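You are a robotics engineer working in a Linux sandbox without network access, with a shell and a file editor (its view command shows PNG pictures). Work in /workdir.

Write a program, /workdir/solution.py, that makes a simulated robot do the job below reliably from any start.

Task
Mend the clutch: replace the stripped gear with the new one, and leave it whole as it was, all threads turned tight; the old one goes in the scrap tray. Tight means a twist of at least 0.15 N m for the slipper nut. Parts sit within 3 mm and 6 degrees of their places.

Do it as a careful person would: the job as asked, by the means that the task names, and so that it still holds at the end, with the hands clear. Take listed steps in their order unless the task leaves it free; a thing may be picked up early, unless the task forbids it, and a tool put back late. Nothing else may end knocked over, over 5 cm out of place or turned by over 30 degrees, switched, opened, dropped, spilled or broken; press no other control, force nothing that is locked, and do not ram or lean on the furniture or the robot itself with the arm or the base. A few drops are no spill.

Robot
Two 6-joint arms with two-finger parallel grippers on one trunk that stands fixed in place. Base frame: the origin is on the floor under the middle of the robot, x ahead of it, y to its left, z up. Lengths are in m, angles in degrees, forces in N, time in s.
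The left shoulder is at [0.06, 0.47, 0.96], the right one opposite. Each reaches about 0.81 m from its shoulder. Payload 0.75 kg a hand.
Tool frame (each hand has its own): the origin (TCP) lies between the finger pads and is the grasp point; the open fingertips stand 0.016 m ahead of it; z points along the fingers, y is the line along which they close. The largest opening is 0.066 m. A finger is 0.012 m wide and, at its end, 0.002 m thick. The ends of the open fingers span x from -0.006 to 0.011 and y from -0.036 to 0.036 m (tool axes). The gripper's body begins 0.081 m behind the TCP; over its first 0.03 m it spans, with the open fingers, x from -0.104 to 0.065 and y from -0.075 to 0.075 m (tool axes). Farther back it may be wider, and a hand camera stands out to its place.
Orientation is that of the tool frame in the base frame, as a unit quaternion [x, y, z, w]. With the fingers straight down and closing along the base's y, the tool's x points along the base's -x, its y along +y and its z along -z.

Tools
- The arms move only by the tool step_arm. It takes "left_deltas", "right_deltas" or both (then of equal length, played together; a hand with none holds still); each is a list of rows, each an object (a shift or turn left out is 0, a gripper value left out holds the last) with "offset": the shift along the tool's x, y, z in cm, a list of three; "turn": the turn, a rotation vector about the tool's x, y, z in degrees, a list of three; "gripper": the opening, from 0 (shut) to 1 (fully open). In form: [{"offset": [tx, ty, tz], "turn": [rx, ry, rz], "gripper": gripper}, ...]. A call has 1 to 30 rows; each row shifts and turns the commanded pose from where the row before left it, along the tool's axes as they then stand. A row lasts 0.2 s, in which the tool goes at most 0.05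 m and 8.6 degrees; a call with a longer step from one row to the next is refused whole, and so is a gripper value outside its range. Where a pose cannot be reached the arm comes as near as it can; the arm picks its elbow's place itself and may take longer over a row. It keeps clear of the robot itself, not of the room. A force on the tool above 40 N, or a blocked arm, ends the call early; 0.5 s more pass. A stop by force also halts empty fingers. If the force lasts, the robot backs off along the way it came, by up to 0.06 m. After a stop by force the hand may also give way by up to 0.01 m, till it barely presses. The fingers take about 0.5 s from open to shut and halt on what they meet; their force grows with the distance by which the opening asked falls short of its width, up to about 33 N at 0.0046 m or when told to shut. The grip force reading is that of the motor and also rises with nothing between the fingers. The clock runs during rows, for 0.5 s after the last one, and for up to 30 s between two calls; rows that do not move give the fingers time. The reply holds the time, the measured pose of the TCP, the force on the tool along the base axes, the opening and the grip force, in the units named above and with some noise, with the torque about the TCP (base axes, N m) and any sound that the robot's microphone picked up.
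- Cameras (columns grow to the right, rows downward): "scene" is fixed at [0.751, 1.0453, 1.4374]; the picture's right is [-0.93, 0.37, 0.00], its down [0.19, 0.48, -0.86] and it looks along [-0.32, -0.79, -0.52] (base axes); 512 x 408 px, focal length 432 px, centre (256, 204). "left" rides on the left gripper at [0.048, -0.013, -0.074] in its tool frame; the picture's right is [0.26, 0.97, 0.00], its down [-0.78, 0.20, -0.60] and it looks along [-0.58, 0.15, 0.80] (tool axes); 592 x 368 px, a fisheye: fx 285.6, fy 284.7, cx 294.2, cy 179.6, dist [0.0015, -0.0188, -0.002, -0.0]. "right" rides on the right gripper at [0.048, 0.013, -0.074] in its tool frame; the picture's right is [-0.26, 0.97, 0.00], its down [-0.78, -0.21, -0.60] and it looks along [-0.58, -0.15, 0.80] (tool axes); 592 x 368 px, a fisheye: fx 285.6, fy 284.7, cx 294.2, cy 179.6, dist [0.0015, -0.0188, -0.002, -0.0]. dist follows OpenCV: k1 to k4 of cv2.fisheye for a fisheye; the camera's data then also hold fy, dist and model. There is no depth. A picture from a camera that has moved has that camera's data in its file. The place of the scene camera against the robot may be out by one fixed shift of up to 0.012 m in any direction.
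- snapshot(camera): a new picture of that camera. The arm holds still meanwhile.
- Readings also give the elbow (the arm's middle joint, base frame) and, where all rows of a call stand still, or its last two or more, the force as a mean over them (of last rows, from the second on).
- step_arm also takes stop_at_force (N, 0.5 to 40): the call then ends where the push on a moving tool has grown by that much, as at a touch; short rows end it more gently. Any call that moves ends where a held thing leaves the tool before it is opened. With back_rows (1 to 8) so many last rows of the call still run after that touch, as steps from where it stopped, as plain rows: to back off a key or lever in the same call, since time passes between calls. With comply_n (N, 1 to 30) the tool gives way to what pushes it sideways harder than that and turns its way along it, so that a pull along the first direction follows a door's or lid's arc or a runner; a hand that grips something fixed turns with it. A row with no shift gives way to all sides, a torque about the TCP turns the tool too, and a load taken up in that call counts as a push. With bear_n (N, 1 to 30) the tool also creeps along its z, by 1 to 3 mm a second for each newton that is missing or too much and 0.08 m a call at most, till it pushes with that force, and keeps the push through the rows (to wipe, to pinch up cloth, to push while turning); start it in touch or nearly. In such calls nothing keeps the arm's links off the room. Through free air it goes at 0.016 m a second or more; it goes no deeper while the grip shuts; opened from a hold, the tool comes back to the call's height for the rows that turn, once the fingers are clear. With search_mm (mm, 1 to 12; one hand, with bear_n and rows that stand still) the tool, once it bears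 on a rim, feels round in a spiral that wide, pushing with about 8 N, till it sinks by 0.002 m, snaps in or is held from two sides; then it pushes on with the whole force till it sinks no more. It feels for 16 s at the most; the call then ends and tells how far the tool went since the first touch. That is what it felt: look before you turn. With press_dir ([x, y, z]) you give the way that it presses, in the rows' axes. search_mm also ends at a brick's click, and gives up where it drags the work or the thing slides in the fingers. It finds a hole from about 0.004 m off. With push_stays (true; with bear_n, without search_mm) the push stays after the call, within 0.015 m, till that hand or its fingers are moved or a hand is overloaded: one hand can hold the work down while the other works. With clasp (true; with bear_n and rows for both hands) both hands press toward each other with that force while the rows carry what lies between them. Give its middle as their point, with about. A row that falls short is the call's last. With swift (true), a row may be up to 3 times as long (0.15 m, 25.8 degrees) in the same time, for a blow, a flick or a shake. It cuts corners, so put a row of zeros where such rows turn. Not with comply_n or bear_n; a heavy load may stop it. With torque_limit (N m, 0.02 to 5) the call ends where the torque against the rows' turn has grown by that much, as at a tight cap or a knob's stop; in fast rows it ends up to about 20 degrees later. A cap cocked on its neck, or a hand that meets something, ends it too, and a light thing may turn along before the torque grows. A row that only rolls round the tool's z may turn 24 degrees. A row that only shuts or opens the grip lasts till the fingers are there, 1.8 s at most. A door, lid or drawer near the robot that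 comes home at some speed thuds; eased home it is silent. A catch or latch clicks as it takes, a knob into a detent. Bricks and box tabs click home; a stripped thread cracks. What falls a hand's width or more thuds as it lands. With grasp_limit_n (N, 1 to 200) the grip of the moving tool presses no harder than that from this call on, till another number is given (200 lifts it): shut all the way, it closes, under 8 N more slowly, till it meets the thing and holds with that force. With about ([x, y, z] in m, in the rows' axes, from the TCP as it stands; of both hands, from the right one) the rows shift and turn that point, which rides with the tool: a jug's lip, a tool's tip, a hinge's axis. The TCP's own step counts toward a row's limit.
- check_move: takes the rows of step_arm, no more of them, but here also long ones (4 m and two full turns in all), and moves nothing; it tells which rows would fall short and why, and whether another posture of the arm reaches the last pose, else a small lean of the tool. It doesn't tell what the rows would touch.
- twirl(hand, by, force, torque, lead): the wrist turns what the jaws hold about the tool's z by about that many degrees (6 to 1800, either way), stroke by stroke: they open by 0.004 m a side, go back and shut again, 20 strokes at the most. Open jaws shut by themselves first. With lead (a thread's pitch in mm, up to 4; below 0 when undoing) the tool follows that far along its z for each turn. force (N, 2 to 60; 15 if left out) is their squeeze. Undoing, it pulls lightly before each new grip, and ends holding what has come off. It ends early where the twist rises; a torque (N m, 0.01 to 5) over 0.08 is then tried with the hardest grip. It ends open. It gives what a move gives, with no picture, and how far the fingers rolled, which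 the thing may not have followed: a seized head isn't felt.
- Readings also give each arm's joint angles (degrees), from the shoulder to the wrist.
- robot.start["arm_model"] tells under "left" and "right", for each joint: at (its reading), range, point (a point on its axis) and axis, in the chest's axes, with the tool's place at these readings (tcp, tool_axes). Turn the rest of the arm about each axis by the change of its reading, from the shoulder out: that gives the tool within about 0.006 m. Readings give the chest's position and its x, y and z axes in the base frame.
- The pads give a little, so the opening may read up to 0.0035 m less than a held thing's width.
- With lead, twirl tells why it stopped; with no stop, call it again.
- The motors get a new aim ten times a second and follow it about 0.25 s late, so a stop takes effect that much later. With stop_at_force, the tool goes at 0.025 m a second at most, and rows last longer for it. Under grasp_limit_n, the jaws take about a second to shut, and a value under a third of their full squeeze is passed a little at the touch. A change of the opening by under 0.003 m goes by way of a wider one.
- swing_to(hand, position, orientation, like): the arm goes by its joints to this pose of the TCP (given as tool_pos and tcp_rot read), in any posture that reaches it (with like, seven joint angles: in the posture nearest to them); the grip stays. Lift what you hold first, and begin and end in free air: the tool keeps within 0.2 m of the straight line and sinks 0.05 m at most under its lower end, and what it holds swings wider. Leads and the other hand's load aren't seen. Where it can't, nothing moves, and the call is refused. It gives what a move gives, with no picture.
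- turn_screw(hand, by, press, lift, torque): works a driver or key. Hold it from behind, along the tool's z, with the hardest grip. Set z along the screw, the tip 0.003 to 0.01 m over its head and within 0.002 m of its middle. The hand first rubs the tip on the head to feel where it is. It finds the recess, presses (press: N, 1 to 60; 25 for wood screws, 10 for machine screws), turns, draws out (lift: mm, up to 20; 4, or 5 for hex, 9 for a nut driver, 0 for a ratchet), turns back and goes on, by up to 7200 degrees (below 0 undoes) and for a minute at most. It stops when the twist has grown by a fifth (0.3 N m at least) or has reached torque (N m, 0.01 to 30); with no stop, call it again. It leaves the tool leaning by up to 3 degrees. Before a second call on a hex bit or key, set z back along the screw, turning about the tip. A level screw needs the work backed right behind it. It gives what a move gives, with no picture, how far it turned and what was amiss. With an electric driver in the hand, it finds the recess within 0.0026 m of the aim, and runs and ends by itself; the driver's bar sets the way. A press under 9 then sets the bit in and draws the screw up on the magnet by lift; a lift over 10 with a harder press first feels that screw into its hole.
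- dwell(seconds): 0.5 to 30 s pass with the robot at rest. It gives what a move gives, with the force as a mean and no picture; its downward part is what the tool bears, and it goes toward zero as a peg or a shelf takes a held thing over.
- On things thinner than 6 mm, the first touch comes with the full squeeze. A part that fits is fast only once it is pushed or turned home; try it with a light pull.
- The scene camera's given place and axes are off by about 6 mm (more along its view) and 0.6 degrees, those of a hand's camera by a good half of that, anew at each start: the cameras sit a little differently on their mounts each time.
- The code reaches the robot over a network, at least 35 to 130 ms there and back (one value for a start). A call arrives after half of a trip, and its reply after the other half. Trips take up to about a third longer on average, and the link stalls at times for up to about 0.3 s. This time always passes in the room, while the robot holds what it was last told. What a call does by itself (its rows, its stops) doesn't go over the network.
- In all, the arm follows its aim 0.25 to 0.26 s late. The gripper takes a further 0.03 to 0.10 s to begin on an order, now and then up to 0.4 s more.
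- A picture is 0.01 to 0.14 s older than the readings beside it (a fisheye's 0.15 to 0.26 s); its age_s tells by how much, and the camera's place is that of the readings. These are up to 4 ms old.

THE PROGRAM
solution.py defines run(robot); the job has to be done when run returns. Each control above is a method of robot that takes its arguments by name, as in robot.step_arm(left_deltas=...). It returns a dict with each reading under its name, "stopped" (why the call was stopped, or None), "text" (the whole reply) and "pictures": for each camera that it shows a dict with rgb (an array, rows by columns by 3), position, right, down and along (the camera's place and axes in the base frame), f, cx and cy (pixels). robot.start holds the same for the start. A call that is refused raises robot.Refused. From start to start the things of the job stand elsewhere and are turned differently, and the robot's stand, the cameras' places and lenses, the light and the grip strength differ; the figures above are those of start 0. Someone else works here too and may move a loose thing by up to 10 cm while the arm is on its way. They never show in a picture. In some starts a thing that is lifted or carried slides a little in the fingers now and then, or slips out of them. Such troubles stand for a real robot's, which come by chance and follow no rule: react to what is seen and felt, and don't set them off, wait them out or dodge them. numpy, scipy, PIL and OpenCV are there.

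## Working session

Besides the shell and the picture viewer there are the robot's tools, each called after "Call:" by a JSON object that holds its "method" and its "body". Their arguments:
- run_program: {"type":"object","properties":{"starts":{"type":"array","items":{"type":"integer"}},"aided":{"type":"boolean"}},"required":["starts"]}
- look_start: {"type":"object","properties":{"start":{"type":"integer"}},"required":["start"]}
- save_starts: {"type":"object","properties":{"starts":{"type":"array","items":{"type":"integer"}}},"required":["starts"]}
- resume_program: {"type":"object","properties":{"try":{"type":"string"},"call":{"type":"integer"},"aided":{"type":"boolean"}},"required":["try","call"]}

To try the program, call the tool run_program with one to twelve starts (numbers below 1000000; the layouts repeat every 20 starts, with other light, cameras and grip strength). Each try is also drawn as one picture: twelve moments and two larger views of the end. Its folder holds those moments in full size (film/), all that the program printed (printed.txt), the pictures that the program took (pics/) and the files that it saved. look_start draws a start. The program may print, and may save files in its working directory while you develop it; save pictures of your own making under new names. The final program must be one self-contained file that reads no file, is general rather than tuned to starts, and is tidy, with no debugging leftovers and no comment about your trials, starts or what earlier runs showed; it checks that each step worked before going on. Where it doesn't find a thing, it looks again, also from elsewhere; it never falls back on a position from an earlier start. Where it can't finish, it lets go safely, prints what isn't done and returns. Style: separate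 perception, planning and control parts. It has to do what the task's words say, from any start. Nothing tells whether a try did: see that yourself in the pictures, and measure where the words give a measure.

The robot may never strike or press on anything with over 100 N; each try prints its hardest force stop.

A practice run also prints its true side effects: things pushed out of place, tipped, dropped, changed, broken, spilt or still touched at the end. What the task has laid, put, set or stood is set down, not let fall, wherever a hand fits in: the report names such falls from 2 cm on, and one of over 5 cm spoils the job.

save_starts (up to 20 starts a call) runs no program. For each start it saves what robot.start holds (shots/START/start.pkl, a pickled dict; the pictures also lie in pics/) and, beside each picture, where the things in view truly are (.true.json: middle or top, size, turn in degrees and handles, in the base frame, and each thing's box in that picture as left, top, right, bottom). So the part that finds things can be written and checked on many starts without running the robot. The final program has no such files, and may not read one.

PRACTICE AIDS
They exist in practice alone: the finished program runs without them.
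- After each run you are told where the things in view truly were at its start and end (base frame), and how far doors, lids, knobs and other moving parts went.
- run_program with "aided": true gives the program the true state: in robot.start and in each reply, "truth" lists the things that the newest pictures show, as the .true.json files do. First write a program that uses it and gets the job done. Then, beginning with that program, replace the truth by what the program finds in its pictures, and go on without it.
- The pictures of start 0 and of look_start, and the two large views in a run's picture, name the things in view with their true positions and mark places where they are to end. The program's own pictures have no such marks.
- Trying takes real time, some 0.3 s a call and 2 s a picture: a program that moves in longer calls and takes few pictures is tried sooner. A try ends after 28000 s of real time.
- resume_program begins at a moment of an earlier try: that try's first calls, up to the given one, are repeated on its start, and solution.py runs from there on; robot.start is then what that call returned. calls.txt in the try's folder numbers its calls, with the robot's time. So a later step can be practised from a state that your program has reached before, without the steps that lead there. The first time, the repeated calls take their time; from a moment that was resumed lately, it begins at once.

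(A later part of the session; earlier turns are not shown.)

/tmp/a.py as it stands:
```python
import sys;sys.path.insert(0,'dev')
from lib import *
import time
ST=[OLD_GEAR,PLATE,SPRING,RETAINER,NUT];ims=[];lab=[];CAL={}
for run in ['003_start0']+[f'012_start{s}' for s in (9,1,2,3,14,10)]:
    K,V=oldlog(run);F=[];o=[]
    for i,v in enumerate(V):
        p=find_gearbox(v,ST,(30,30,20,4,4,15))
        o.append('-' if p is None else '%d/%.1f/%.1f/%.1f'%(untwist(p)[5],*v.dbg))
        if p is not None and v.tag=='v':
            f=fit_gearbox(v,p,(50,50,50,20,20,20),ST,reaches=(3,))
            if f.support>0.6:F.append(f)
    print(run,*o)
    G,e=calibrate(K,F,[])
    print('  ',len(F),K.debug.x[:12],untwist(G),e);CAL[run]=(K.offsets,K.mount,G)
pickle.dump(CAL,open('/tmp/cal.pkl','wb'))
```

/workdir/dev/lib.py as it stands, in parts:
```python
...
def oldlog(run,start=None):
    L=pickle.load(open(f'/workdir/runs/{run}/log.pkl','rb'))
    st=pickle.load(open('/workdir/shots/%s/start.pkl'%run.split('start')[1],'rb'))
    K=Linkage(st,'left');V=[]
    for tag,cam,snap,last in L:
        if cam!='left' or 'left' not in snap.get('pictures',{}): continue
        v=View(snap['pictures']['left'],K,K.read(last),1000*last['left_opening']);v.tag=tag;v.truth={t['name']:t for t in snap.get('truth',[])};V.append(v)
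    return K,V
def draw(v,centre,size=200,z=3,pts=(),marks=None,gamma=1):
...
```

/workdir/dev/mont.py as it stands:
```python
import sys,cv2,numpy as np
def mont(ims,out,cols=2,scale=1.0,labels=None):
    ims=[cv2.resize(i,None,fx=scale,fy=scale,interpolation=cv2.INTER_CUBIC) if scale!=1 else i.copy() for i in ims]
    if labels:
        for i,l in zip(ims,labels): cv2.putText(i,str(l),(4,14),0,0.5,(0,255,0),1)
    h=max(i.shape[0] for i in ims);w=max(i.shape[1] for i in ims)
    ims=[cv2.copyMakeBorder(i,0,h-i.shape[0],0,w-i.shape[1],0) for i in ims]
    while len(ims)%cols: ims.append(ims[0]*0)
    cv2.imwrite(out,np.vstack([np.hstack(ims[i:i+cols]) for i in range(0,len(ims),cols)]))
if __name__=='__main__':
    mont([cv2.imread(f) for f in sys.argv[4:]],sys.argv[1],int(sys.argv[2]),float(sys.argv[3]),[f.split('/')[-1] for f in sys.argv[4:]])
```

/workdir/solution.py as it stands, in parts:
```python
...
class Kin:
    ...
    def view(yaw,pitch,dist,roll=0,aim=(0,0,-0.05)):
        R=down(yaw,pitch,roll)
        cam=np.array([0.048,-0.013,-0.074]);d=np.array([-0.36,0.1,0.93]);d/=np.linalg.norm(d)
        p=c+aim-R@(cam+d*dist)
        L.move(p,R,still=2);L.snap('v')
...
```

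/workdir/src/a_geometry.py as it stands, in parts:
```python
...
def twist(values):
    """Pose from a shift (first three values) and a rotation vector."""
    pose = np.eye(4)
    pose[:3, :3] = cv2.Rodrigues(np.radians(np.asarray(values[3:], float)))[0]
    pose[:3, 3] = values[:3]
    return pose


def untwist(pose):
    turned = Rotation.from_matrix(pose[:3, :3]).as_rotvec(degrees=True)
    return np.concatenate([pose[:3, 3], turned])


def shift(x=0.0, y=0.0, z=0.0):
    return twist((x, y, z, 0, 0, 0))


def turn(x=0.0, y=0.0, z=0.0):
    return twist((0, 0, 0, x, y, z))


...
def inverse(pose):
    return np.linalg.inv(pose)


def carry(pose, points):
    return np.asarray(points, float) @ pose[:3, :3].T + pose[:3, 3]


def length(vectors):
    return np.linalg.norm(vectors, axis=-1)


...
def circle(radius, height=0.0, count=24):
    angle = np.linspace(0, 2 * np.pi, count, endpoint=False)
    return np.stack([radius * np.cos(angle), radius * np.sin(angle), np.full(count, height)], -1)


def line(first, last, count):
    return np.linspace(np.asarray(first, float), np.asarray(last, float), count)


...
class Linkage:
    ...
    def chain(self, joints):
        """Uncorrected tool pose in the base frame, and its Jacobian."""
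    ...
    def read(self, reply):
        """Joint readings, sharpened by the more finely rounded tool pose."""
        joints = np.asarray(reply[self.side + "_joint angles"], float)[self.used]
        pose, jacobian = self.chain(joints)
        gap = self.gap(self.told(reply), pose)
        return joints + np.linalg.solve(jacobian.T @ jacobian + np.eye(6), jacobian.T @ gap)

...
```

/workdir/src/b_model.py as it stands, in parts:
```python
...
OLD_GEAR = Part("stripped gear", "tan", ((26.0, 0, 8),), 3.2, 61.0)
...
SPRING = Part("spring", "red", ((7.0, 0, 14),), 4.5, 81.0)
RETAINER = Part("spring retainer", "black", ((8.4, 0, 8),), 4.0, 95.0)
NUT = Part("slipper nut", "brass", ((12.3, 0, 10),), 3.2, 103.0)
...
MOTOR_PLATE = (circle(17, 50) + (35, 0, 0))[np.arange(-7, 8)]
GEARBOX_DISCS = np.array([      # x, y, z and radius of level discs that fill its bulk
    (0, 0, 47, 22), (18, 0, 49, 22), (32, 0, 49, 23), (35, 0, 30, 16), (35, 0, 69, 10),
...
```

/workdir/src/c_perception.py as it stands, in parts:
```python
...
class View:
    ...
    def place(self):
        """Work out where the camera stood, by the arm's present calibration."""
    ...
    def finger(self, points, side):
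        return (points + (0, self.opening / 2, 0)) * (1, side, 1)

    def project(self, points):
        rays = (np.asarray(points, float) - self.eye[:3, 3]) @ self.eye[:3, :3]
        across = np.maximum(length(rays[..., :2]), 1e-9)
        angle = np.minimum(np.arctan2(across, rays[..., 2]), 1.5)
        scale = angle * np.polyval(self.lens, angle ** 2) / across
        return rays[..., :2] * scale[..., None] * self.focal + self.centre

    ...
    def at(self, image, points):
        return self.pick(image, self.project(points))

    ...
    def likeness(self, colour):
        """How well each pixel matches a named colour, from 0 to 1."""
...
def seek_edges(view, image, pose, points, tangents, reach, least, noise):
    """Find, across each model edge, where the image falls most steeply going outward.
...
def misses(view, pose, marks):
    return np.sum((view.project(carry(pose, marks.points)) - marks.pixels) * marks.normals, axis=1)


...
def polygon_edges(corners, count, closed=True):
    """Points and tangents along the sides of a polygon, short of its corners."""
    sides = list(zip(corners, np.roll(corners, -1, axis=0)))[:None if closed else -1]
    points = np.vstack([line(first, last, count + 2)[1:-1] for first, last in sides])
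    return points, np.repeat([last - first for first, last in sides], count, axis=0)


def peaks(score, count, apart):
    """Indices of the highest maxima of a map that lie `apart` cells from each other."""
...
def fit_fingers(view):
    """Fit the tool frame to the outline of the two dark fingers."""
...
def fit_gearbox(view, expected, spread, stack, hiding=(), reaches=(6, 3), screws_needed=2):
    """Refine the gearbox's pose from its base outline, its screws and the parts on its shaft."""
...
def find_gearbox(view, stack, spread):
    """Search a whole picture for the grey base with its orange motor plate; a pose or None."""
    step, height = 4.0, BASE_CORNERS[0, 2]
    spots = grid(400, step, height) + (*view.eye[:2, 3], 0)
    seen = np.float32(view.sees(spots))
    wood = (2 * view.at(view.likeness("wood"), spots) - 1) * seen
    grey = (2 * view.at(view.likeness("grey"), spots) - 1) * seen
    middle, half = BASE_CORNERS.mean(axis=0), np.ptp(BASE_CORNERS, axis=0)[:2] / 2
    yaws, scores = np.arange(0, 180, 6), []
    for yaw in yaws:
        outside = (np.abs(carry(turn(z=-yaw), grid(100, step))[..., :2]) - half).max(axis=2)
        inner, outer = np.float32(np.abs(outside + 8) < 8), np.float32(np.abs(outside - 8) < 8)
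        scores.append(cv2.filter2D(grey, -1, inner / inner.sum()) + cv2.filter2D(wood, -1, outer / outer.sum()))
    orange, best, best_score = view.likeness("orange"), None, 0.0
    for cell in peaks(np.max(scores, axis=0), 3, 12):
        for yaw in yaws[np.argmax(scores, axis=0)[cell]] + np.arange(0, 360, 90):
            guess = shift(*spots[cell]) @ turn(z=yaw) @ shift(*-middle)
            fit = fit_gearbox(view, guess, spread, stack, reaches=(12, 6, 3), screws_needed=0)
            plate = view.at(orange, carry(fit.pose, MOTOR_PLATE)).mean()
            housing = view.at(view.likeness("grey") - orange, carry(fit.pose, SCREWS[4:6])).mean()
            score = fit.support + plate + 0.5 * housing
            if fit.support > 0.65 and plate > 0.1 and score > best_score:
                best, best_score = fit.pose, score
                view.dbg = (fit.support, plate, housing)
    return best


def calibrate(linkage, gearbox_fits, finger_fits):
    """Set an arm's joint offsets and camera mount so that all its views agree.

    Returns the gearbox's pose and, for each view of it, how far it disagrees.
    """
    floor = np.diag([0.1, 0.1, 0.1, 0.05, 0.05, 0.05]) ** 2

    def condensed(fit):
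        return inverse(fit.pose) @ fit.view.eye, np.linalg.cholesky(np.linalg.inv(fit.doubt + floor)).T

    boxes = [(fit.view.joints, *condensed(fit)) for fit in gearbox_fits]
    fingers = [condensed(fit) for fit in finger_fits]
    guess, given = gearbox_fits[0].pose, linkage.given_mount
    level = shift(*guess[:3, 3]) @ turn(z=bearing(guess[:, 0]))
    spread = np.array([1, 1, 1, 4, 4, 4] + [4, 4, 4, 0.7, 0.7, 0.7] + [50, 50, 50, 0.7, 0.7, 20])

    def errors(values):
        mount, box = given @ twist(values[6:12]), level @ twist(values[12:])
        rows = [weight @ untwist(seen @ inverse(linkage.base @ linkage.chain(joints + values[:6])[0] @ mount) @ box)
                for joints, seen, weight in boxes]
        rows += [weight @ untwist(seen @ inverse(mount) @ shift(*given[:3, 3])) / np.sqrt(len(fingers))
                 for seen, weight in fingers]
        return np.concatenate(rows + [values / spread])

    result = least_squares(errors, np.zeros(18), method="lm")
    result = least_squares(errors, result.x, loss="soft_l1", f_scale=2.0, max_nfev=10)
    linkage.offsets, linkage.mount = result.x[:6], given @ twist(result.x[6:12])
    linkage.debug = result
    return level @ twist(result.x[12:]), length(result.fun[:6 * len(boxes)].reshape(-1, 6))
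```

```bash
cd /workdir && python - <<'E'
s=open('src/c_perception.py').read()
a=s.index('    orange, best, best_score');b=s.index('def calibrate')
s=s[:a]+'''    tests = [(view.likeness("orange"), MOTOR_PLATE), (view.likeness("black"), HOUSING)]
    tests += [(2 * view.likeness(part.colour), circle(0.8 * part.radius, part.seat + part.discs[0][2]))
              for part in (NEW_GEAR, PLATE) if part in stack]
    best, best_score = None, 0.2 * sum(image.max() for image, _ in tests)
    for cell in peaks(np.max(scores, axis=0), 3, 12):
        for yaw in yaws[np.argmax(scores, axis=0)[cell]] + np.arange(0, 360, 90):
            guess = shift(*spots[cell]) @ turn(z=yaw) @ shift(*-middle)
            fit = fit_gearbox(view, guess, spread, stack, reaches=(12, 6, 3), screws_needed=0)
            score = fit.support * sum(view.at(image, carry(fit.pose, points)).mean() for image, points in tests)
            if fit.support > 0.65 and score > best_score:
                best, best_score = fit.pose, score
                view.dbg = (fit.support, score)
    return best


'''+s[b:]
open('src/c_perception.py','w').write(s)
s=open('src/b_model.py').read()
s=s.replace('GEARBOX_DISCS =','HOUSING = np.vstack([line((-24, 28, z), (10, 28, z), 6) for z in (30, 46)])\nGEARBOX_DISCS =')
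open('src/b_model.py','w').write(s)
E
sed -i "s#'%d/%.1f/%.1f/%.1f'#'%d/%.1f/%.1f'#" /tmp/a.py; cp /tmp/a.py dev/t_cal.py; python /tmp/a.py
cat > /tmp/b.py <<'E'
import sys;sys.path.insert(0,'dev')
from lib import *
CAL=pickle.load(open('/tmp/cal.pkl','rb'))
K,V=oldlog('008_start0');K.offsets,K.mount,G=CAL['003_start0']
for i,P in((31,{-1:[(186,84),(183,143),(13,527)],1:[(621,184),(596,233),(642,550)]}),(19,{-1:[(308,107),(297,168),(168,550)],1:[(511,156),(491,211),(519,550)]})):
  v=V[i];v.place()
  for side in P:
    for p in P[side]:
        uv=(np.array(p)+.5)/2.5-.5+(130,70)
        r=least_squares(lambda x:v.project(carry(v.tool,(x[0],side*v.opening/2,x[1])))-uv,(0,10));print(i,side,r.x)
E
python /tmp/b.py
```

```text
003_start0 2/0.7/1.0 3/1.0/2.6 3/1.0/3.0 3/1.0/3.1 3/0.9/2.8 3/0.9/3.2 2/0.8/2.4 2/0.9/2.1 3/1.0/1.9 3/0.8/1.6 3/1.0/2.0 3/1.0/2.1 3/1.0/2.5 - 3/1.0/2.5 3/1.0/2.4 3/0.8/2.1 2/0.9/2.7 3/1.0/3.0 3/0.9/3.4 3/1.0/3.1 2/0.9/2.2 2/1.0/3.3 3/0.9/2.7 0/0.8/0.9 -
   22 [ 0.03 -0.37  0.35 -2.48  1.04 -2.35  1.4   1.85 -4.04  0.35  0.19  0.18] [317.5  164.77   1.5   -0.41  -0.18   0.71] [1.73 2.92 1.24 2.88 2.81 1.39 2.09 2.29 1.83 1.82 3.38 5.43 2.6  2.27 2.58 4.74 5.9  7.22 4.21 3.41 2.   1.97]
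012_start9 -1/1.0/2.7 -2/0.8/2.6 -95/0.7/1.0 -1/0.9/3.0 0/0.9/3.1 -1/1.0/2.7 -1/0.9/2.0 -1/0.9/2.3 -1/0.9/3.0
   6 [ 0.06 -0.17 -0.62 -2.57 -4.18  3.66 -1.95  4.61  3.62 -0.16  0.19  0.08] [341.34  63.     6.3   -0.75   0.01   2.29] [3.81 2.76 5.09 2.21 3.98 2.26]
012_start1 0/0.9/1.8 0/1.0/2.9 0/1.0/3.0 -1/1.0/3.1 -1/1.0/3.2 0/0.9/1.6 0/0.9/1.4 0/1.0/1.8 -1/0.8/2.2
   6 [-0.1   0.47  0.06  5.22 -0.27 -0.72  3.71  1.07  3.09 -0.33  0.14  0.02] [409.47 146.66  -6.31   0.32   0.56  -1.33] [1.55 2.04 2.98 2.44 2.28 2.74]
012_start2 - 3/0.9/2.6 93/0.9/0.9 1/1.0/3.2 2/1.0/3.1 2/0.9/2.3 2/0.9/2.2 2/1.0/2.6 2/0.9/2.8
   6 [-0.03 -0.06 -0.32  1.42 -3.45 -2.94 -3.26  0.92  3.8   0.27 -0.26  0.01] [329.19 158.07   1.17   0.41  -0.37  -0.57] [2.94 2.07 1.03 1.12 3.24 2.76]
012_start3 1/0.9/1.6 1/0.9/2.6 1/1.0/2.8 0/0.9/2.9 1/1.0/3.1 1/0.9/1.5 1/0.9/1.8 1/0.9/1.6 1/1.0/3.1
   5 [-0.05  0.15  0.28  2.05 -1.55 -1.98 -1.97  2.91  3.51  0.12  0.11  0.22] [368.51 105.75  -3.66   0.34   0.13  -0.63] [2.35 1.82 0.69 1.24 1.34]
012_start14 0/0.8/2.0 0/0.9/2.5 - 0/1.0/3.1 0/1.0/3.1 0/0.9/2.2 0/0.9/2.0 0/0.9/2.5 0/0.9/3.1
   6 [-0.04  0.23  0.45  1.78  0.53 -0.04  0.33 -1.2  10.57  0.57 -0.01 -0.02] [361.8  256.39  -3.15   0.32   0.28  -0.71] [2.86 3.25 1.63 2.87 3.03 1.8 ]
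012_start10 -2/1.0/2.0 -2/0.9/2.7 -2/1.0/2.9 -2/1.0/3.1 -2/1.0/3.2 -2/0.9/1.6 -2/0.9/1.8 -2/1.0/1.9 -2/1.0/2.1
   6 [ 0.02  0.08  0.61  0.03 -0.18  2.45  0.54  4.92  4.    0.19  0.54  0.27] [364.98 109.56  -4.13   0.18   0.15  -0.07] [2.12 1.83 0.51 2.01 2.99 3.23]
31 -1 [ 8.48 14.43]
31 -1 [-2.41 16.98]
31 -1 [ -7.78 -47.92]
31 1 [ 8.58 14.7 ]
31 1 [-1.21 15.41]
31 1 [-12.23 -36.01]
19 -1 [-12.89  63.22]
19 -1 [-33.64  73.17]
19 -1 [  4.49 -53.04]
19 1 [ 5.15 21.97]
19 1 [-5.18 21.6 ]
19 1 [-12.12 -37.4 ]
```

```bash
cd /workdir && cat > /tmp/b.py <<'E'
import sys;sys.path.insert(0,'dev')
from lib import *
ST=[OLD_GEAR,PLATE,SPRING,RETAINER,NUT]
CAL=pickle.load(open('/tmp/cal.pkl','rb'))
for run in CAL:
    K,V=oldlog(run);K.offsets,K.mount,G=CAL[run];F=[]
    for v in V:
        v.place();f=fit_gearbox(v,G,(30,30,30,10,10,10),ST,screws_needed=0)
        if f.support>0.75:F.append(f)
    O=[1000*np.array(v.truth['slipper nut']['centre']) for v in V if 'slipper nut' in v.truth][0]*(1,1,0)
    floor = np.diag([0.1, 0.1, 0.1, 0.05, 0.05, 0.05]) ** 2
    B=[(f.view.joints,inverse(f.pose)@f.view.eye,np.linalg.cholesky(np.linalg.inv(f.doubt+floor)).T) for f in F]
    for name,sp in(('free',[1,1,1,4,4,4,4,4,4,.7,.7,.7,50,50,50,.7,.7,20]),('wide',[4]*6+[4,4,4,.7,.7,.7,50,50,50,.7,.7,20]),('tied',[4]*6+[4,4,4,.7,.7,.7,.5,.5,.5,.05,.05,.05])):
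        def err(x):
            return np.concatenate([w@untwist(s@inverse(K.base@K.chain(q+x[:6])[0]@K.given_mount@twist(x[6:12]))@shift(*O)@twist(x[12:])) for q,s,w in B]+[x/sp])
        r=least_squares(err,np.zeros(18),method='lm');print(run[4:],len(B),name,'%.0f %.0f'%(sum(r.fun[:-18]**2),sum(r.fun[-18:]**2)),np.round(r.x,1))
E
python /tmp/b.py
```

```text
start0 24 free 333 3 [ 0.  -0.4  0.3 -2.5  1.  -2.4  1.4  1.9 -4.   0.4  0.2  0.2 -0.2  4.8  1.6 -0.4 -0.2  0.7]
start0 24 wide 333 3 [ 0.1 -0.4  0.3 -2.5  1.  -2.4  1.4  1.9 -4.   0.4  0.2  0.2 -0.8  4.3  1.6 -0.4 -0.2  0.6]
start0 24 tied 351 80 [ 0.6  0.   0.2 -2.5  1.  -2.4  1.4  2.  -4.1  0.4  0.2  0.2 -3.2  2.4 -0.3 -0.2 -0.   0.1]
start9 9 free 160 8 [ 0.1 -0.6  0.1 -2.5 -4.8  2.8 -1.1  3.9  4.8 -0.2  0.1  0.  23.8  2.1  5.1 -1.1 -0.2  1.4]
start9 9 wide 160 8 [ 0.8 -0.7  0.1 -2.5 -4.8  2.8 -1.1  3.8  4.8 -0.2  0.1  0.  18.5 -1.6  5.6 -1.1 -0.2  0.6]
start9 9 tied 313 314 [ 2.3  0.   0.1 -2.5 -4.5  3.3 -1.5  3.   4.9 -0.3  0.2  0.1  6.  -5.2 -1.5 -0.2  0.2 -0.2]
start1 9 free 67 4 [ -0.1  -0.    0.4   5.1  -0.5  -0.7   3.7  -0.    4.1  -0.4   0.1   0.   -7.8 -13.5  -5.5   0.1   0.1  -1.3]
start1 9 wide 67 4 [ -0.6  -0.    0.4   5.1  -0.6  -0.7   3.7  -0.1   4.2  -0.4   0.1   0.   -4.7 -10.1  -5.5   0.1   0.1  -0.8]
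start1 9 tied 96 50 [-1.7 -0.3  0.2  5.1 -0.2 -0.9  4.   0.3  3.1 -0.5  0.1 -0.   1.5 -2.7 -0.9  0.  -0.   0.1]
start2 8 free 50 5 [ 0.  -0.6 -0.2  1.3 -3.5 -2.8 -3.4  0.6  3.9  0.2 -0.2  0.  12.  -2.6  4.8  0.  -0.8 -0.5]
start2 8 wide 50 5 [ 0.2 -0.7 -0.2  1.3 -3.5 -2.8 -3.4  0.6  3.9  0.2 -0.2  0.  10.8 -3.7  5.  -0.  -0.8 -0.7]
start2 8 tied 255 299 [ 0.5 -0.7  0.3  1.4 -3.6 -2.2 -3.8 -0.2  5.3  0.3 -0.2  0.1  6.9 -2.2  0.   0.2 -0.3 -0.3]
start3 9 free 62 3 [-0.   0.1  0.3  2.1 -1.6 -1.8 -2.1  2.3  4.3  0.1  0.1  0.2  0.2 -4.6 -4.8  0.2  0.1 -0.5]
start3 9 wide 62 3 [-0.1  0.1  0.3  2.1 -1.6 -1.8 -2.1  2.3  4.3  0.1  0.1  0.2  0.9 -4.  -5.   0.3  0.1 -0.4]
start3 9 tied 83 49 [-0.4 -0.4  0.4  2.1 -1.5 -1.8 -2.   2.   4.2  0.   0.1  0.2  2.3 -2.1 -1.1 -0.  -0.1 -0. ]
start14 8 free 70 9 [-0.  -0.2  0.6  1.7  0.5  0.4  0.  -1.6 10.8  0.5  0.   0.  -5.6 -3.4 -1.5  0.2 -0.1 -0.3]
start14 8 wide 70 8 [-0.2 -0.2  0.6  1.7  0.5  0.4  0.  -1.6 10.8  0.5  0.   0.  -4.9 -2.4 -1.5  0.2 -0.1 -0.1]
start14 8 tied 95 39 [-0.7 -0.   0.2  1.7  0.6  0.2  0.2 -1.3 10.3  0.5  0.   0.  -2.1 -0.4 -0.   0.1 -0.1  0.1]
start10 9 free 88 4 [-0.  -0.1  0.5 -0.   0.   2.8  0.3  4.6  4.2  0.2  0.6  0.3 -2.7  0.1 -2.2  0.1 -0.   0.2]
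start10 9 wide 88 4 [-0.1 -0.2  0.6 -0.  -0.   2.8  0.3  4.6  4.3  0.2  0.6  0.3 -2.3  0.4 -2.1  0.1 -0.   0.3]
start10 9 tied 100 17 [-0.1 -0.1  0.3 -0.1  0.2  2.5  0.4  5.1  3.6  0.1  0.6  0.3 -1.4  0.3 -0.1  0.  -0.1  0.1]
```

```bash
cd /workdir && python - <<'E'
s=open('/tmp/b.py').read()
s=s[:s.index('    for name,sp')]+'''    b=[1,1,1,4,4,4,4,4,4,.7,.7,.7,50,50,50,.7,.7,20];z=1e-4
    for name,sp in(('free',b+[z]*11),('lever',b+[2]+[z]*10),('link',b+[z]+[5]*4+[z]*6),('sag',b+[z]*5+[1]*6)):
        def tool(q,x):
            T0,J=K.chain(q);g=J[2]/np.radians(300)
            T=K.chain(q+x[:6]+x[23:29]*g)[0];T1=K.chain(q+x[:6]*[1,1,1,0,0,0])[0]
            T[:3,3]+=x[18]*(T1[:3,3]-T[:3,3])+x[19]*J[3:,4]+x[20]*np.cross(J[3:,4],J[3:,5])+x[21]*J[3:,3]+x[22]*np.cross(J[3:,3],J[3:,4])
            return T
        def err(x):
            return np.concatenate([w@untwist(s@inverse(K.base@tool(q,x)@K.given_mount@twist(x[6:12]))@shift(*O)@twist(x[12:18])) for q,s,w in B]+[x/sp])
        r=least_squares(err,np.zeros(29),method='lm');print(run[4:],name,'%.0f %.0f'%(sum(r.fun[:-29]**2),sum(r.fun[-29:]**2)),np.round(r.x[np.array(sp)>z],1))
'''
open('/tmp/b.py','w').write(s)
E
python /tmp/b.py
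```

```text
start0 free 333 3 [ 0.  -0.4  0.3 -2.5  1.  -2.4  1.4  1.9 -4.   0.4  0.2  0.2 -0.2  4.8  1.6 -0.4 -0.2  0.7]
start0 lever 333 3 [ 0.  -0.4  0.3 -2.5  1.  -2.4  1.4  1.9 -4.   0.4  0.2  0.2 -0.2  4.8  1.6 -0.4 -0.2  0.7  0. ]
start0 link 316 3 [-0.2 -0.3  0.2 -2.5  1.  -2.4  1.4  2.  -4.   0.4  0.2  0.2  1.2  5.3  1.4 -0.5 -0.3  0.9 -0.1 -0.5 -0.4  0.3]
start0 sag 310 3 [ 0.  -0.3  0.1 -2.5  0.9 -2.4  1.4  1.1 -2.8  0.4  0.2  0.2 -0.1  4.5 -1.1 -0.4 -0.1  0.7  0.  -0.1 -0.2 -0.4 -0.2  0. ]
start9 free 160 8 [ 0.1 -0.6  0.1 -2.5 -4.8  2.8 -1.1  3.9  4.8 -0.2  0.1  0.  23.8  2.1  5.1 -1.1 -0.2  1.4]
start9 lever 160 8 [ 0.1 -0.6  0.2 -2.5 -4.8  2.8 -1.1  3.7  5.  -0.2  0.1  0.  24.   2.   4.2 -1.  -0.1  1.4 -0. ]
start9 link 151 8 [ 0.2 -0.4  0.4 -2.5 -5.2  2.9 -1.2  3.6  5.  -0.2  0.2  0.1 22.6  3.2  3.3 -1.  -0.1  1.4  0.8 -1.1  0.4 -1.6]
start9 sag 149 8 [ 0.1 -0.2 -0.5 -2.5 -4.8  2.8 -1.2  2.3  6.9 -0.2  0.2  0.1 23.7  2.5 -0.5 -0.7  0.   1.4  0.  -0.  -0.5 -0.7 -0.1 -0. ]
start1 free 67 4 [ -0.1  -0.    0.4   5.1  -0.5  -0.7   3.7  -0.    4.1  -0.4   0.1   0.   -7.8 -13.5  -5.5   0.1   0.1  -1.3]
start1 lever 67 4 [ -0.1  -0.1   0.4   5.1  -0.5  -0.7   3.8  -0.1   4.2  -0.4   0.1  -0.   -7.9 -13.7  -5.1   0.1   0.1  -1.3  -0. ]
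start1 link 47 5 [ -0.    0.2  -0.2   5.    0.   -0.7   3.7   0.6   3.6  -0.4   0.1   0.   -6.3 -15.7  -5.9   0.3   0.2  -1.4  -1.    1.1  -1.9   2.7]
start1 sag 55 5 [ -0.1   0.2  -0.3   5.   -0.4  -0.8   3.7   0.1   4.   -0.4   0.2   0.   -6.  -14.5  -2.8  -0.   -0.2  -1.5   0.    0.1  -0.3   0.6  -0.2   0. ]
start2 free 50 5 [ 0.  -0.6 -0.2  1.3 -3.5 -2.8 -3.4  0.6  3.9  0.2 -0.2  0.  12.  -2.6  4.8  0.  -0.8 -0.5]
start2 lever 50 5 [ 0.  -0.6 -0.2  1.3 -3.5 -2.8 -3.4  0.6  4.   0.2 -0.2  0.  12.  -2.6  4.6  0.  -0.8 -0.5 -0. ]
start2 link 37 5 [ 0.  -0.3 -0.7  1.3 -3.2 -2.9 -3.3  1.   3.6  0.3 -0.3  0.  12.5 -3.6  3.8  0.1 -0.8 -0.6 -0.8 -1.1 -1.5  1.6]
start2 sag 28 8 [ 0.  -0.3 -0.7  1.3 -3.6 -2.9 -3.4 -1.7  7.1  0.2 -0.2  0.  12.6 -3.6 -0.7  0.1 -0.7 -0.6  0.   0.  -0.3 -0.4 -0.8  0. ]
start3 free 62 3 [-0.   0.1  0.3  2.1 -1.6 -1.8 -2.1  2.3  4.3  0.1  0.1  0.2  0.2 -4.6 -4.8  0.2  0.1 -0.5]
start3 lever 60 3 [-0.   0.1  0.4  2.  -1.6 -1.8 -2.1  2.2  4.5  0.1  0.1  0.2  0.  -5.1 -5.1  0.3  0.1 -0.5 -0.1]
start3 link 46 4 [ 0.1  0.1 -0.1  2.  -1.  -1.8 -2.   2.6  4.2  0.1  0.1  0.2  2.1 -8.2 -4.9  0.4  0.1 -0.6 -0.7  3.  -2.   2.9]
start3 sag 57 3 [-0.   0.3  0.4  2.  -1.7 -1.8 -2.1  2.2  4.4  0.1  0.1  0.2  1.5 -5.8 -2.6 -0.  -0.2 -0.5  0.   0.2  0.1  0.3 -0.4  0. ]
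start14 free 70 9 [-0.  -0.2  0.6  1.7  0.5  0.4  0.  -1.6 10.8  0.5  0.   0.  -5.6 -3.4 -1.5  0.2 -0.1 -0.3]
start14 lever 62 9 [-0.  -0.2  0.4  1.5  0.5  0.2  0.2 -1.4 10.7  0.5 -0.  -0.  -5.7 -4.3 -0.   0.2 -0.3 -0.5 -0.3]
start14 link 57 8 [ 0.  -0.  -0.2  1.5  0.7  0.2  0.1 -0.9 10.2  0.6  0.   0.  -5.2 -4.5  1.   0.2 -0.4 -0.6 -1.3 -2.7 -0.5  1.2]
start14 sag 49 14 [-0.  -0.1  0.1  1.6  0.5  0.3  0.  -3.6 13.7  0.5  0.   0.  -4.4 -4.  -4.3  0.2 -0.2 -0.4  0.  -0.  -0.2 -0.3 -0.8 -0. ]
start10 free 88 4 [-0.  -0.1  0.5 -0.   0.   2.8  0.3  4.6  4.2  0.2  0.6  0.3 -2.7  0.1 -2.2  0.1 -0.   0.2]
start10 lever 88 4 [-0.  -0.1  0.5 -0.  -0.   2.8  0.3  4.6  4.2  0.2  0.6  0.3 -2.7  0.1 -2.2  0.1 -0.   0.2 -0.1]
start10 link 77 5 [ 0.  -0.  -0.  -0.1  0.6  2.7  0.3  5.   4.   0.2  0.6  0.3 -0.9 -2.6 -2.5  0.3  0.1  0.1 -0.4  1.2 -2.5  2.4]
start10 sag 71 6 [-0.   0.1 -0.2 -0.1  0.   2.6  0.3  4.7  4.   0.1  0.6  0.3 -0.1 -2.3  3.2 -0.4 -0.6  0.1  0.   0.3 -0.2  0.9 -0.1  0. ]
```

```bash
cd /workdir && cat > dev/t_fing.py <<'E'
import sys;sys.path.insert(0,'dev')
from lib import *
CAL=pickle.load(open('/tmp/cal.pkl','rb'))
K,V=oldlog('008_start0');K.offsets,K.mount,G=CAL['003_start0']
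for v in V:v.place()
px=lambda p:(np.array(p)+.5)/2.5-.5+(130,70)
H={31:{-1:[(186,84),(183,143)],1:[(621,184),(596,233)]},19:{-1:[(308,107),(297,168)],1:[(511,156),(491,211)]}}
for k in range(2):
    r=least_squares(lambda x:np.concatenate([V[i].project(carry(V[i].tool@turn(z=x[3])@shift(y=x[4]),V[i].finger(x[:3],s)))-px(H[i][s][k]) for i in H for s in(-1,1)]),(0,0,16,0,0));print(r.x,r.fun)
E
python dev/t_fing.py
```

```text
[13.1  -3.67  4.3  -0.09 -1.33] [-0.06 -0.2  -0.14  0.07  0.02  0.39  0.17 -0.27]
[ 3.61 -3.48  5.92 -0.25 -1.01] [-0.14  0.41 -0.19  0.5   0.13 -0.35  0.19 -0.54]
```

```bash
cd /workdir && cat > dev/t_fing.py <<'E'
import sys;sys.path.insert(0,'dev')
from lib import *
CAL=pickle.load(open('/tmp/cal.pkl','rb'))
K,V=oldlog('008_start0');K.offsets,K.mount,G=CAL['003_start0']
for v in V:v.place()
ims=[];lab=[]
for i in (30,19,6,25,31,28):
    v=V[i];P=np.vstack([v.finger(np.array([[13.1,-3.67,4.3],[3.6,-3.5,5.9],[6,0,16],[-6,0,16]]),s) for s in(-1,1)])
    ims.append(draw(v,np.array([290,190]),210,2.5,carry(v.tool@shift(y=-1.2),P),gamma=0.5) if 0 else draw(v,np.array([290,190]),210,3,carry(v.tool@shift(y=-1.2),P),gamma=0.5)[:330]);lab.append(v.opening)
mont(ims,'/tmp/m.png',2,1,lab)
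E
python dev/t_fing.py
```

```text
(no output)
```

View /tmp/m.png

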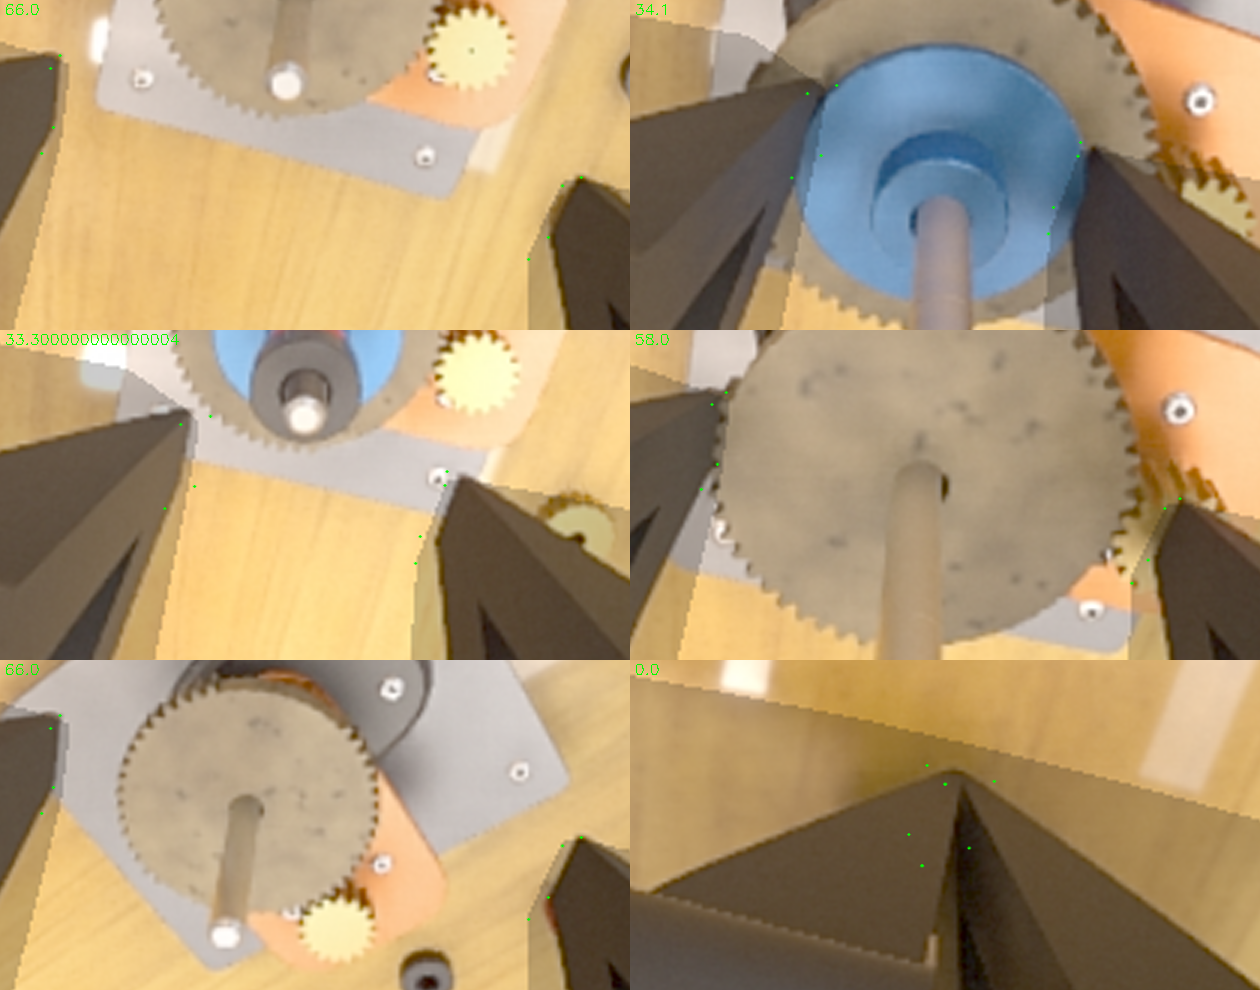

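```bash
cd /workdir && cat > dev/t_fing.py <<'E'
import sys;sys.path.insert(0,'dev')
from lib import *
CAL=pickle.load(open('/tmp/cal.pkl','rb'))
K,V=oldlog('008_start0');K.offsets,K.mount,G=CAL['003_start0']
for v in V:v.place()
px=lambda p:(np.array(p)+.5)/2.5-.5+(130,70)
H={29:{-1:[(186,84),(183,143),(0,114),(13,527)],1:[(621,184),(596,233),(850,328),(642,550)]},17:{-1:[(308,107),(297,168),(0,185),(168,550)],1:[(511,156),(491,211),(850,380),(519,550)]}}
for k in range(2):
    r=least_squares(lambda x:np.concatenate([V[i].project(carry(V[i].tool@turn(z=x[3])@shift(y=x[4]),V[i].finger(x[:3],s)))-px(H[i][s][k]) for i in H for s in(-1,1)]),(0,0,16,0,0));print(r.x,r.fun)
W=[v for v in V if 'parked' in v.tag or 'above' in v.tag]
def outline(x): return np.array([(x[0],x[1],-10),(x[2],x[3],x[4]),(x[2],x[5],x[4]),(x[6],x[5],x[7]),(x[8],x[9],-20)])
x=np.array([20,10,8.5,1,14.5,0,-2,16,-8,0,0,-1.2]);x0=x.copy()
def pts(v,x):
    o=[polygon_edges(v.finger(outline(x),s)[::s],12,closed=False) for s in(-1,1)]
    P,T=(np.vstack(c) for c in zip(*o));k=length(T)>5
    return carry(turn(z=x[10])@shift(y=x[11]),P[k]),T[k]
for reach in(12,6,3,2):
    M=[]
    for v in W:
        P,T=pts(v,x);m=seek_edges(v,-v.grey,v.tool,P,T,reach,15,.5);M.append((v,m,[np.argmin(length(P-p)) for p in m.points]))
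    r=least_squares(lambda x:np.concatenate([misses(v,v.tool,m._replace(points=pts(v,x)[0][i])) for v,m,i in M]+[(x-x0)/10]),x,loss='cauchy',f_scale=reach/6);x=r.x;print(x,len(r.fun),np.median(abs(r.fun)))
print(outline(x))
mont([draw(v,np.array([290,190]),340,2,carry(v.tool,pts(v,x)[0]),m,gamma=0.5)[100:550] for v,m,i in M[-4::3]],'/tmp/m.png',2)
E
python dev/t_fing.py
```

```text
[ 8.27  0.19 15.17 -0.09  0.  ] [-0.06 -0.2  -0.14  0.07  0.02  0.39  0.17 -0.27]
[-2.47  0.41 17.   -0.25  0.35] [-0.14  0.41 -0.19  0.5   0.13 -0.35  0.19 -0.54]
[ 14.04  10.68   8.63   4.81  15.13  -0.19  -1.64  15.39 -14.43   3.14  -0.61  -0.02] 677 0.20211161030446084Traceback (most recent call last):
  File "/workdir/dev/t_fing.py", line 21, in <module>
    r=least_squares(lambda x:np.concatenate([misses(v,v.tool,m._replace(points=pts(v,x)[0][i])) for v,m,i in M]+[(x-x0)/10]),x,loss='cauchy',f_scale=reach/6);x=r.x;print(x,len(r.fun),np.median(abs(r.fun)))
    return func(*args, **kwargs)
    result = trf(vector_fun.fun, vector_fun.jac, x0, f0, J0, lb, ub, ftol, xtol,
                 gtol, max_nfev, x_scale, loss_function, tr_solver,
                 tr_options.copy(), verbose, callback=callback_wrapped)
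    return trf_no_bounds(
        fun, jac, x0, f0, J0, ftol, xtol, gtol, max_nfev, x_scale,
        loss_function, tr_solver, tr_options, verbose, callback=callback)
    f_new = fun(x_new)
    self._update_fun()
    ~~~~~~~~~~~~~~~~^^
    self.f = self.fun_wrapped(xp_copy(self.x))
             ~~~~~~~~~~~~~~~~^^^^^^^^^^^^^^^^^
    return np.atleast_1d(self.fun(x))
                         ~~~~~~~~^^^
    return self.f(x, *self.args, **self.kwargs)
           ~~~~~~^^^^^^^^^^^^^^^^^^^^^^^^^^^^^^
  File "/workdir/dev/t_fing.py", line 21, in <lambda>
    r=least_squares(lambda x:np.concatenate([misses(v,v.tool,m._replace(points=pts(v,x)[0][i])) for v,m,i in M]+[(x-x0)/10]),x,loss='cauchy',f_scale=reach/6);x=r.x;print(x,len(r.fun),np.median(abs(r.fun)))
                                                                               ~~~~~~~~~~~^^^
IndexError: index 48 is out of bounds for axis 0 with size 48
```

View /tmp/m.png

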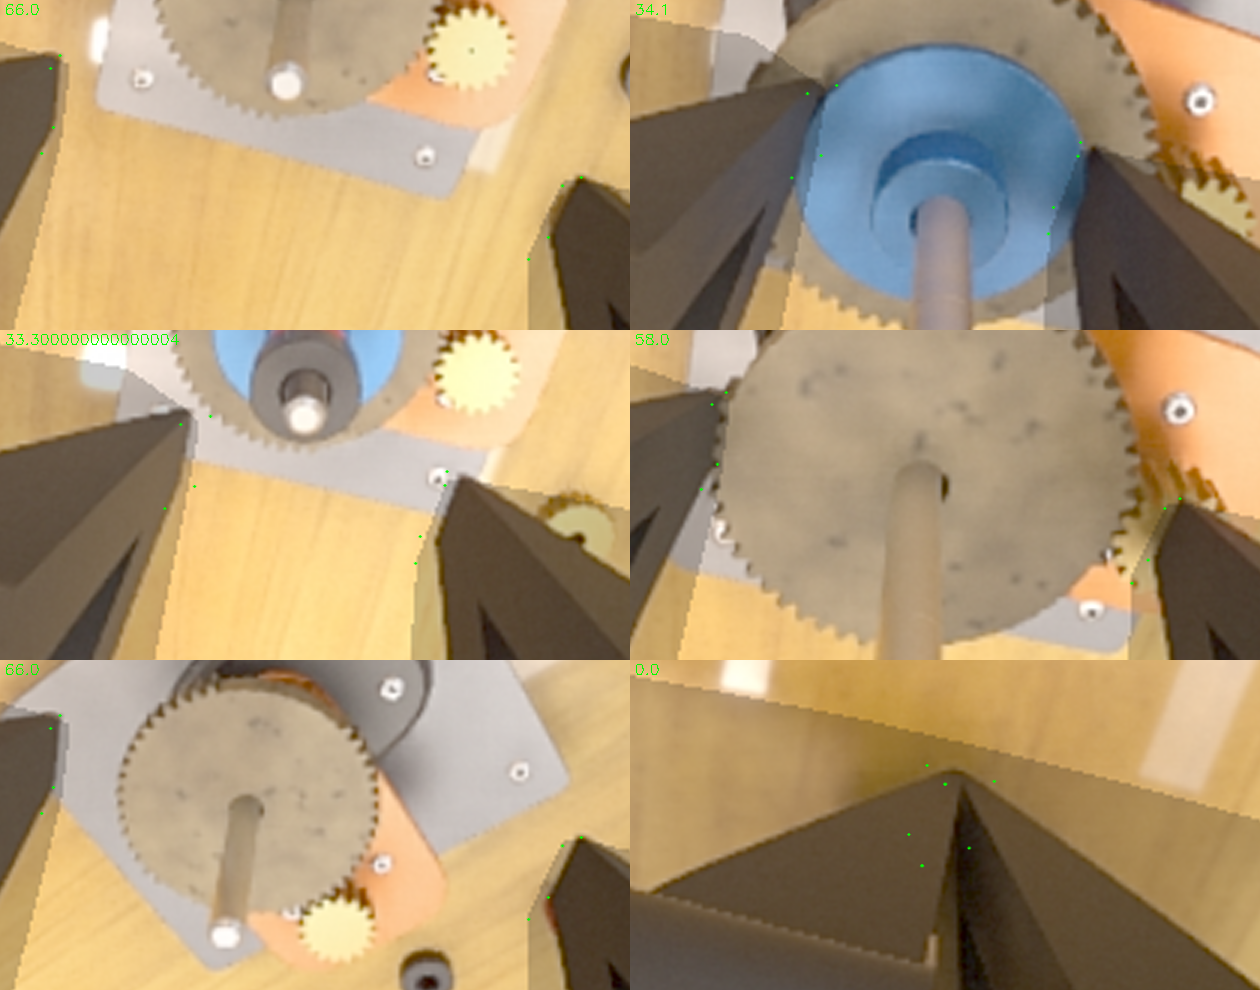

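```bash
cd /workdir && sed -i 's/k=length(T)>5/k=length(T[:,[0,2]])>1/; s/(x-x0)\/10/(x-x0)\/[10,10,1,1,1,.3,1,1,10,3,.2,1]/; s/-8,0,0,-1.2\]/-8,0,0,0]/' dev/t_fing.py && python dev/t_fing.py
```

```text
[ 8.27  0.19 15.17 -0.09  0.  ] [-0.06 -0.2  -0.14  0.07  0.02  0.39  0.17 -0.27]
[-2.47  0.41 17.   -0.25  0.35] [-0.14  0.41 -0.19  0.5   0.13 -0.35  0.19 -0.54]
[ 13.58  -9.84   8.2    0.37  15.86  -0.05  -1.77  16.04 -13.27   2.77  -0.     0.07] 680 0.16301072690260998
[ 11.84 -12.84   8.26  -0.59  15.87  -0.05  -1.86  16.08 -14.73   3.49  -0.18   0.06] 527 0.14818088598500778
[  9.82 -13.61   8.56  -0.87  15.76  -0.07  -1.76  15.98 -14.85   3.52  -0.24   0.05] 518 0.13097638003392492
[ 10.66 -13.87   8.53  -0.65  15.74  -0.07  -1.74  15.96 -14.88   3.52  -0.26   0.04] 506 0.1293075593816111
[[ 10.66 -13.87 -10.  ]
 [  8.53  -0.65  15.74]
 [  8.53  -0.07  15.74]
 [ -1.74  -0.07  15.96]
 [-14.88   3.52 -20.  ]]
```

```bash
cd /workdir && python - <<'E'
s=open('dev/t_fing.py').read()
s=s.replace("def pts(v,x):","""for k,a,b,z in((2,0,(8.3,1.5,15.8),-10),(3,8,(-1.8,0,16),-20)):
    def e(y):
        o=[]
        for j,(i,s) in enumerate((i,s) for i in H for s in(-1,1)):
            o+=list(V[i].project(carry(V[i].tool,V[i].finger(b+(np.array([*y[:2],z])-b)*y[2+j],s)))-px(H[i][s][k]))
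        return o
    r=least_squares(e,[*x[a:a+2],1,1,1,1]);print(r.x,r.fun);x[a:a+2]=r.x[:2]
x0=x.copy()
def pts(v,x):""").replace("(12,6,3,2)","(4,3,2)")
open('dev/t_fing.py','w').write(s)
E
python dev/t_fing.py
```

```text
[ 8.27  0.19 15.17 -0.09  0.  ] [-0.06 -0.2  -0.14  0.07  0.02  0.39  0.17 -0.27]
[-2.47  0.41 17.   -0.25  0.35] [-0.14  0.41 -0.19  0.5   0.13 -0.35  0.19 -0.54]
[13.87 11.69  1.21  1.55  1.95  2.12] [-0.22 -1.08  0.26 -0.37 -0.01 -0.02 -0.5   0.66]
[-14.14   3.37   1.58   1.33   1.53   1.37] [-0.91 -0.32  0.45 -0.05 -0.02 -0.01 -1.58  0.09]
[ 13.15  13.39   7.99   2.19  15.83  -0.06  -1.79  15.98 -14.59   3.44  -0.12   0.06] 723 0.12266379706554931
[ 13.16  13.24   7.98   2.14  15.83  -0.06  -1.77  16.01 -14.61   3.43  -0.13   0.05] 718 0.1066828129030031
[ 13.15  13.28   7.94   2.26  15.81  -0.06  -1.75  16.   -14.65   3.45  -0.14   0.05] 719 0.10522575421349872
[[ 13.15  13.28 -10.  ]
 [  7.94   2.26  15.81]
 [  7.94  -0.06  15.81]
 [ -1.75  -0.06  16.  ]
 [-14.65   3.45 -20.  ]]
```

```bash
cd /workdir && python - <<'E'
import re
s=open('src/b_model.py').read()
s=re.sub(r'FINGER_OUTLINE = .*\n','FINGER_OUTLINE = np.array([(13.15, 13.3, -10), (7.95, 2.25, 15.8), (7.95, 0, 15.8),\n                           (-1.75, 0, 16), (-14.65, 3.5, -20)])\n',s)
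s=re.sub(r'FINGER_ROOT = .*\n','FINGER_ROOT = np.array([(19, 27, -40), (24, 38, -62), (-27, 7, -55), (-34, 30, -75), (0, 30, -75)], float)\n',s)
open('src/b_model.py','w').write(s)
E
cat > dev/t_cal.py <<'E'
import sys;sys.path.insert(0,'dev')
from lib import *
ST=[OLD_GEAR,PLATE,SPRING,RETAINER,NUT];CAL={};ims=[]
for run in ['003_start0']+[f'012_start{s}' for s in (9,1,2,3,14,10)]:
    K,V=oldlog(run);F=[];FF=[]
    for i,v in enumerate(V):
        if v.tag!='v':continue
        p=find_gearbox(v,ST,(30,30,20,4,4,15))
        FF.append(fit_fingers(v))
        if p is not None:
            f=fit_gearbox(v,p,(50,50,50,20,20,20),ST,reaches=(3,))
            if f.support>0.6:F.append(f)
    print(run,np.array([f.support for f in FF]));FF=[f for f in FF if f.support>0.7]
    d=np.array([untwist(inverse(K.given_mount)@shift(*K.given_mount[:3,3])@inverse(f.pose)@f.view.eye) for f in FF]);print('   fing',d.mean(0),d.std(0))
    G,e=calibrate(K,F,[]);print('   ',K.debug.x[:12],2*K.debug.cost)
    G,e=calibrate(K,F,FF);print('   ',K.debug.x[:12],2*K.debug.cost);CAL[run]=(K.offsets,K.mount,G)
    v.place();ims.append(np.uint8(v.rgb[...,::-1]*0.7+70*v.open[...,None]))
pickle.dump(CAL,open('dev/cal.pkl','wb'));mont(ims[3:5],'/tmp/m.png',2)
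E
python dev/t_cal.py
```

```text
003_start0 [1.   0.93 0.96 0.85 0.96 0.97 0.93 0.97 1.   0.97 0.88 0.83 0.97 0.97 1.   0.9  0.64 0.69 0.99 0.85 0.9  0.74 0.93]
   fing [ 1.3   1.64 -4.16  0.19  0.18  0.29] [0.13 0.09 0.02 0.05 0.07 0.01]
    [ 0.03 -0.37  0.35 -2.48  1.04 -2.35  1.41  1.84 -4.04  0.35  0.18  0.18] 199.65074634702847
    [ 0.03 -0.35  0.34 -2.47  1.05 -2.19  1.52  1.87 -4.1   0.34  0.1   0.3 ] 200.85496713172446
012_start9 [0.97 0.97 1.   0.78 0.92 0.82]
   fing [-1.64  4.22  2.57 -0.48  0.34 -0.02] [0.08 0.18 0.04 0.11 0.05 0.05]
    [ 0.06 -0.17 -0.62 -2.57 -4.18  3.66 -1.95  4.61  3.62 -0.16  0.19  0.08] 60.846505121597545
    [ 0.06 -0.3  -0.8  -2.56 -4.03  3.25 -1.48  4.61  2.65 -0.31  0.15 -0.02] 72.83981661770022
012_start1 [0.96 0.97 1.   0.94 0.96 0.85]
   fing [ 3.85  0.93  2.57 -0.6   0.06  0.07] [0.15 0.07 0.04 0.05 0.08 0.03]
    [-0.1   0.47  0.05  5.23 -0.27 -0.72  3.71  1.07  3.09 -0.34  0.14  0.02] 34.725964657353664
    [-0.1   0.52 -0.08  5.23 -0.15 -0.65  3.83  1.29  2.61 -0.36  0.07  0.1 ] 36.83167585152672
012_start2 [0.96 0.97 1.   0.69 0.94 0.83]
   fing [-3.59 -0.17  4.62  0.1  -0.12 -0.15] [0.15 0.09 0.02 0.05 0.08 0.01]
    [-0.03 -0.06 -0.32  1.42 -3.45 -2.94 -3.26  0.92  3.8   0.27 -0.26  0.01] 31.466295864031345
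    [-0.03 -0.32  0.16  1.43 -3.81 -2.99 -3.49  0.11  4.61  0.23 -0.15 -0.13] 36.832129807130286
012_start3 [0.96 0.97 1.   0.78 0.94 0.86]
   fing [-2.36  2.34  3.01 -0.16  0.28  0.02] [0.09 0.1  0.02 0.06 0.05 0.02]
    [-0.05  0.15  0.27  2.06 -1.54 -1.98 -1.97  2.91  3.5   0.12  0.11  0.22] 14.857976892465599
    [-0.04  0.11  0.19  2.03 -1.42 -2.07 -2.26  2.75  3.1   0.03  0.25  0.05] 20.602535922295118
012_start14 [0.88 0.92 1.   0.72 0.92 0.76]
   fing [ 0.26 -2.25 10.89  0.29  0.01 -0.16] [0.18 0.1  0.03 0.07 0.11 0.03]
    [-0.04  0.22  0.45  1.79  0.52 -0.05  0.33 -1.19 10.55  0.57 -0.01 -0.02] 43.686709223072434
    [-0.04 -0.03  0.7   1.76  0.35 -0.12  0.21 -1.86 10.92  0.5   0.06 -0.11] 49.90337424534727
012_start10 [0.88 0.92 1.   0.67 0.94 0.44]
   fing [ 0.47  4.21  3.64 -0.22  0.47  0.24] [0.04 0.02 0.04 0.02 0.03 0.03]
    [ 0.02  0.07  0.61  0.03 -0.17  2.45  0.53  4.93  3.97  0.19  0.54  0.27] 34.38833987724864
    [ 0.02  0.01  0.55  0.04 -0.1   2.6   0.42  4.77  3.74  0.13  0.54  0.3 ] 39.13285078767663
```

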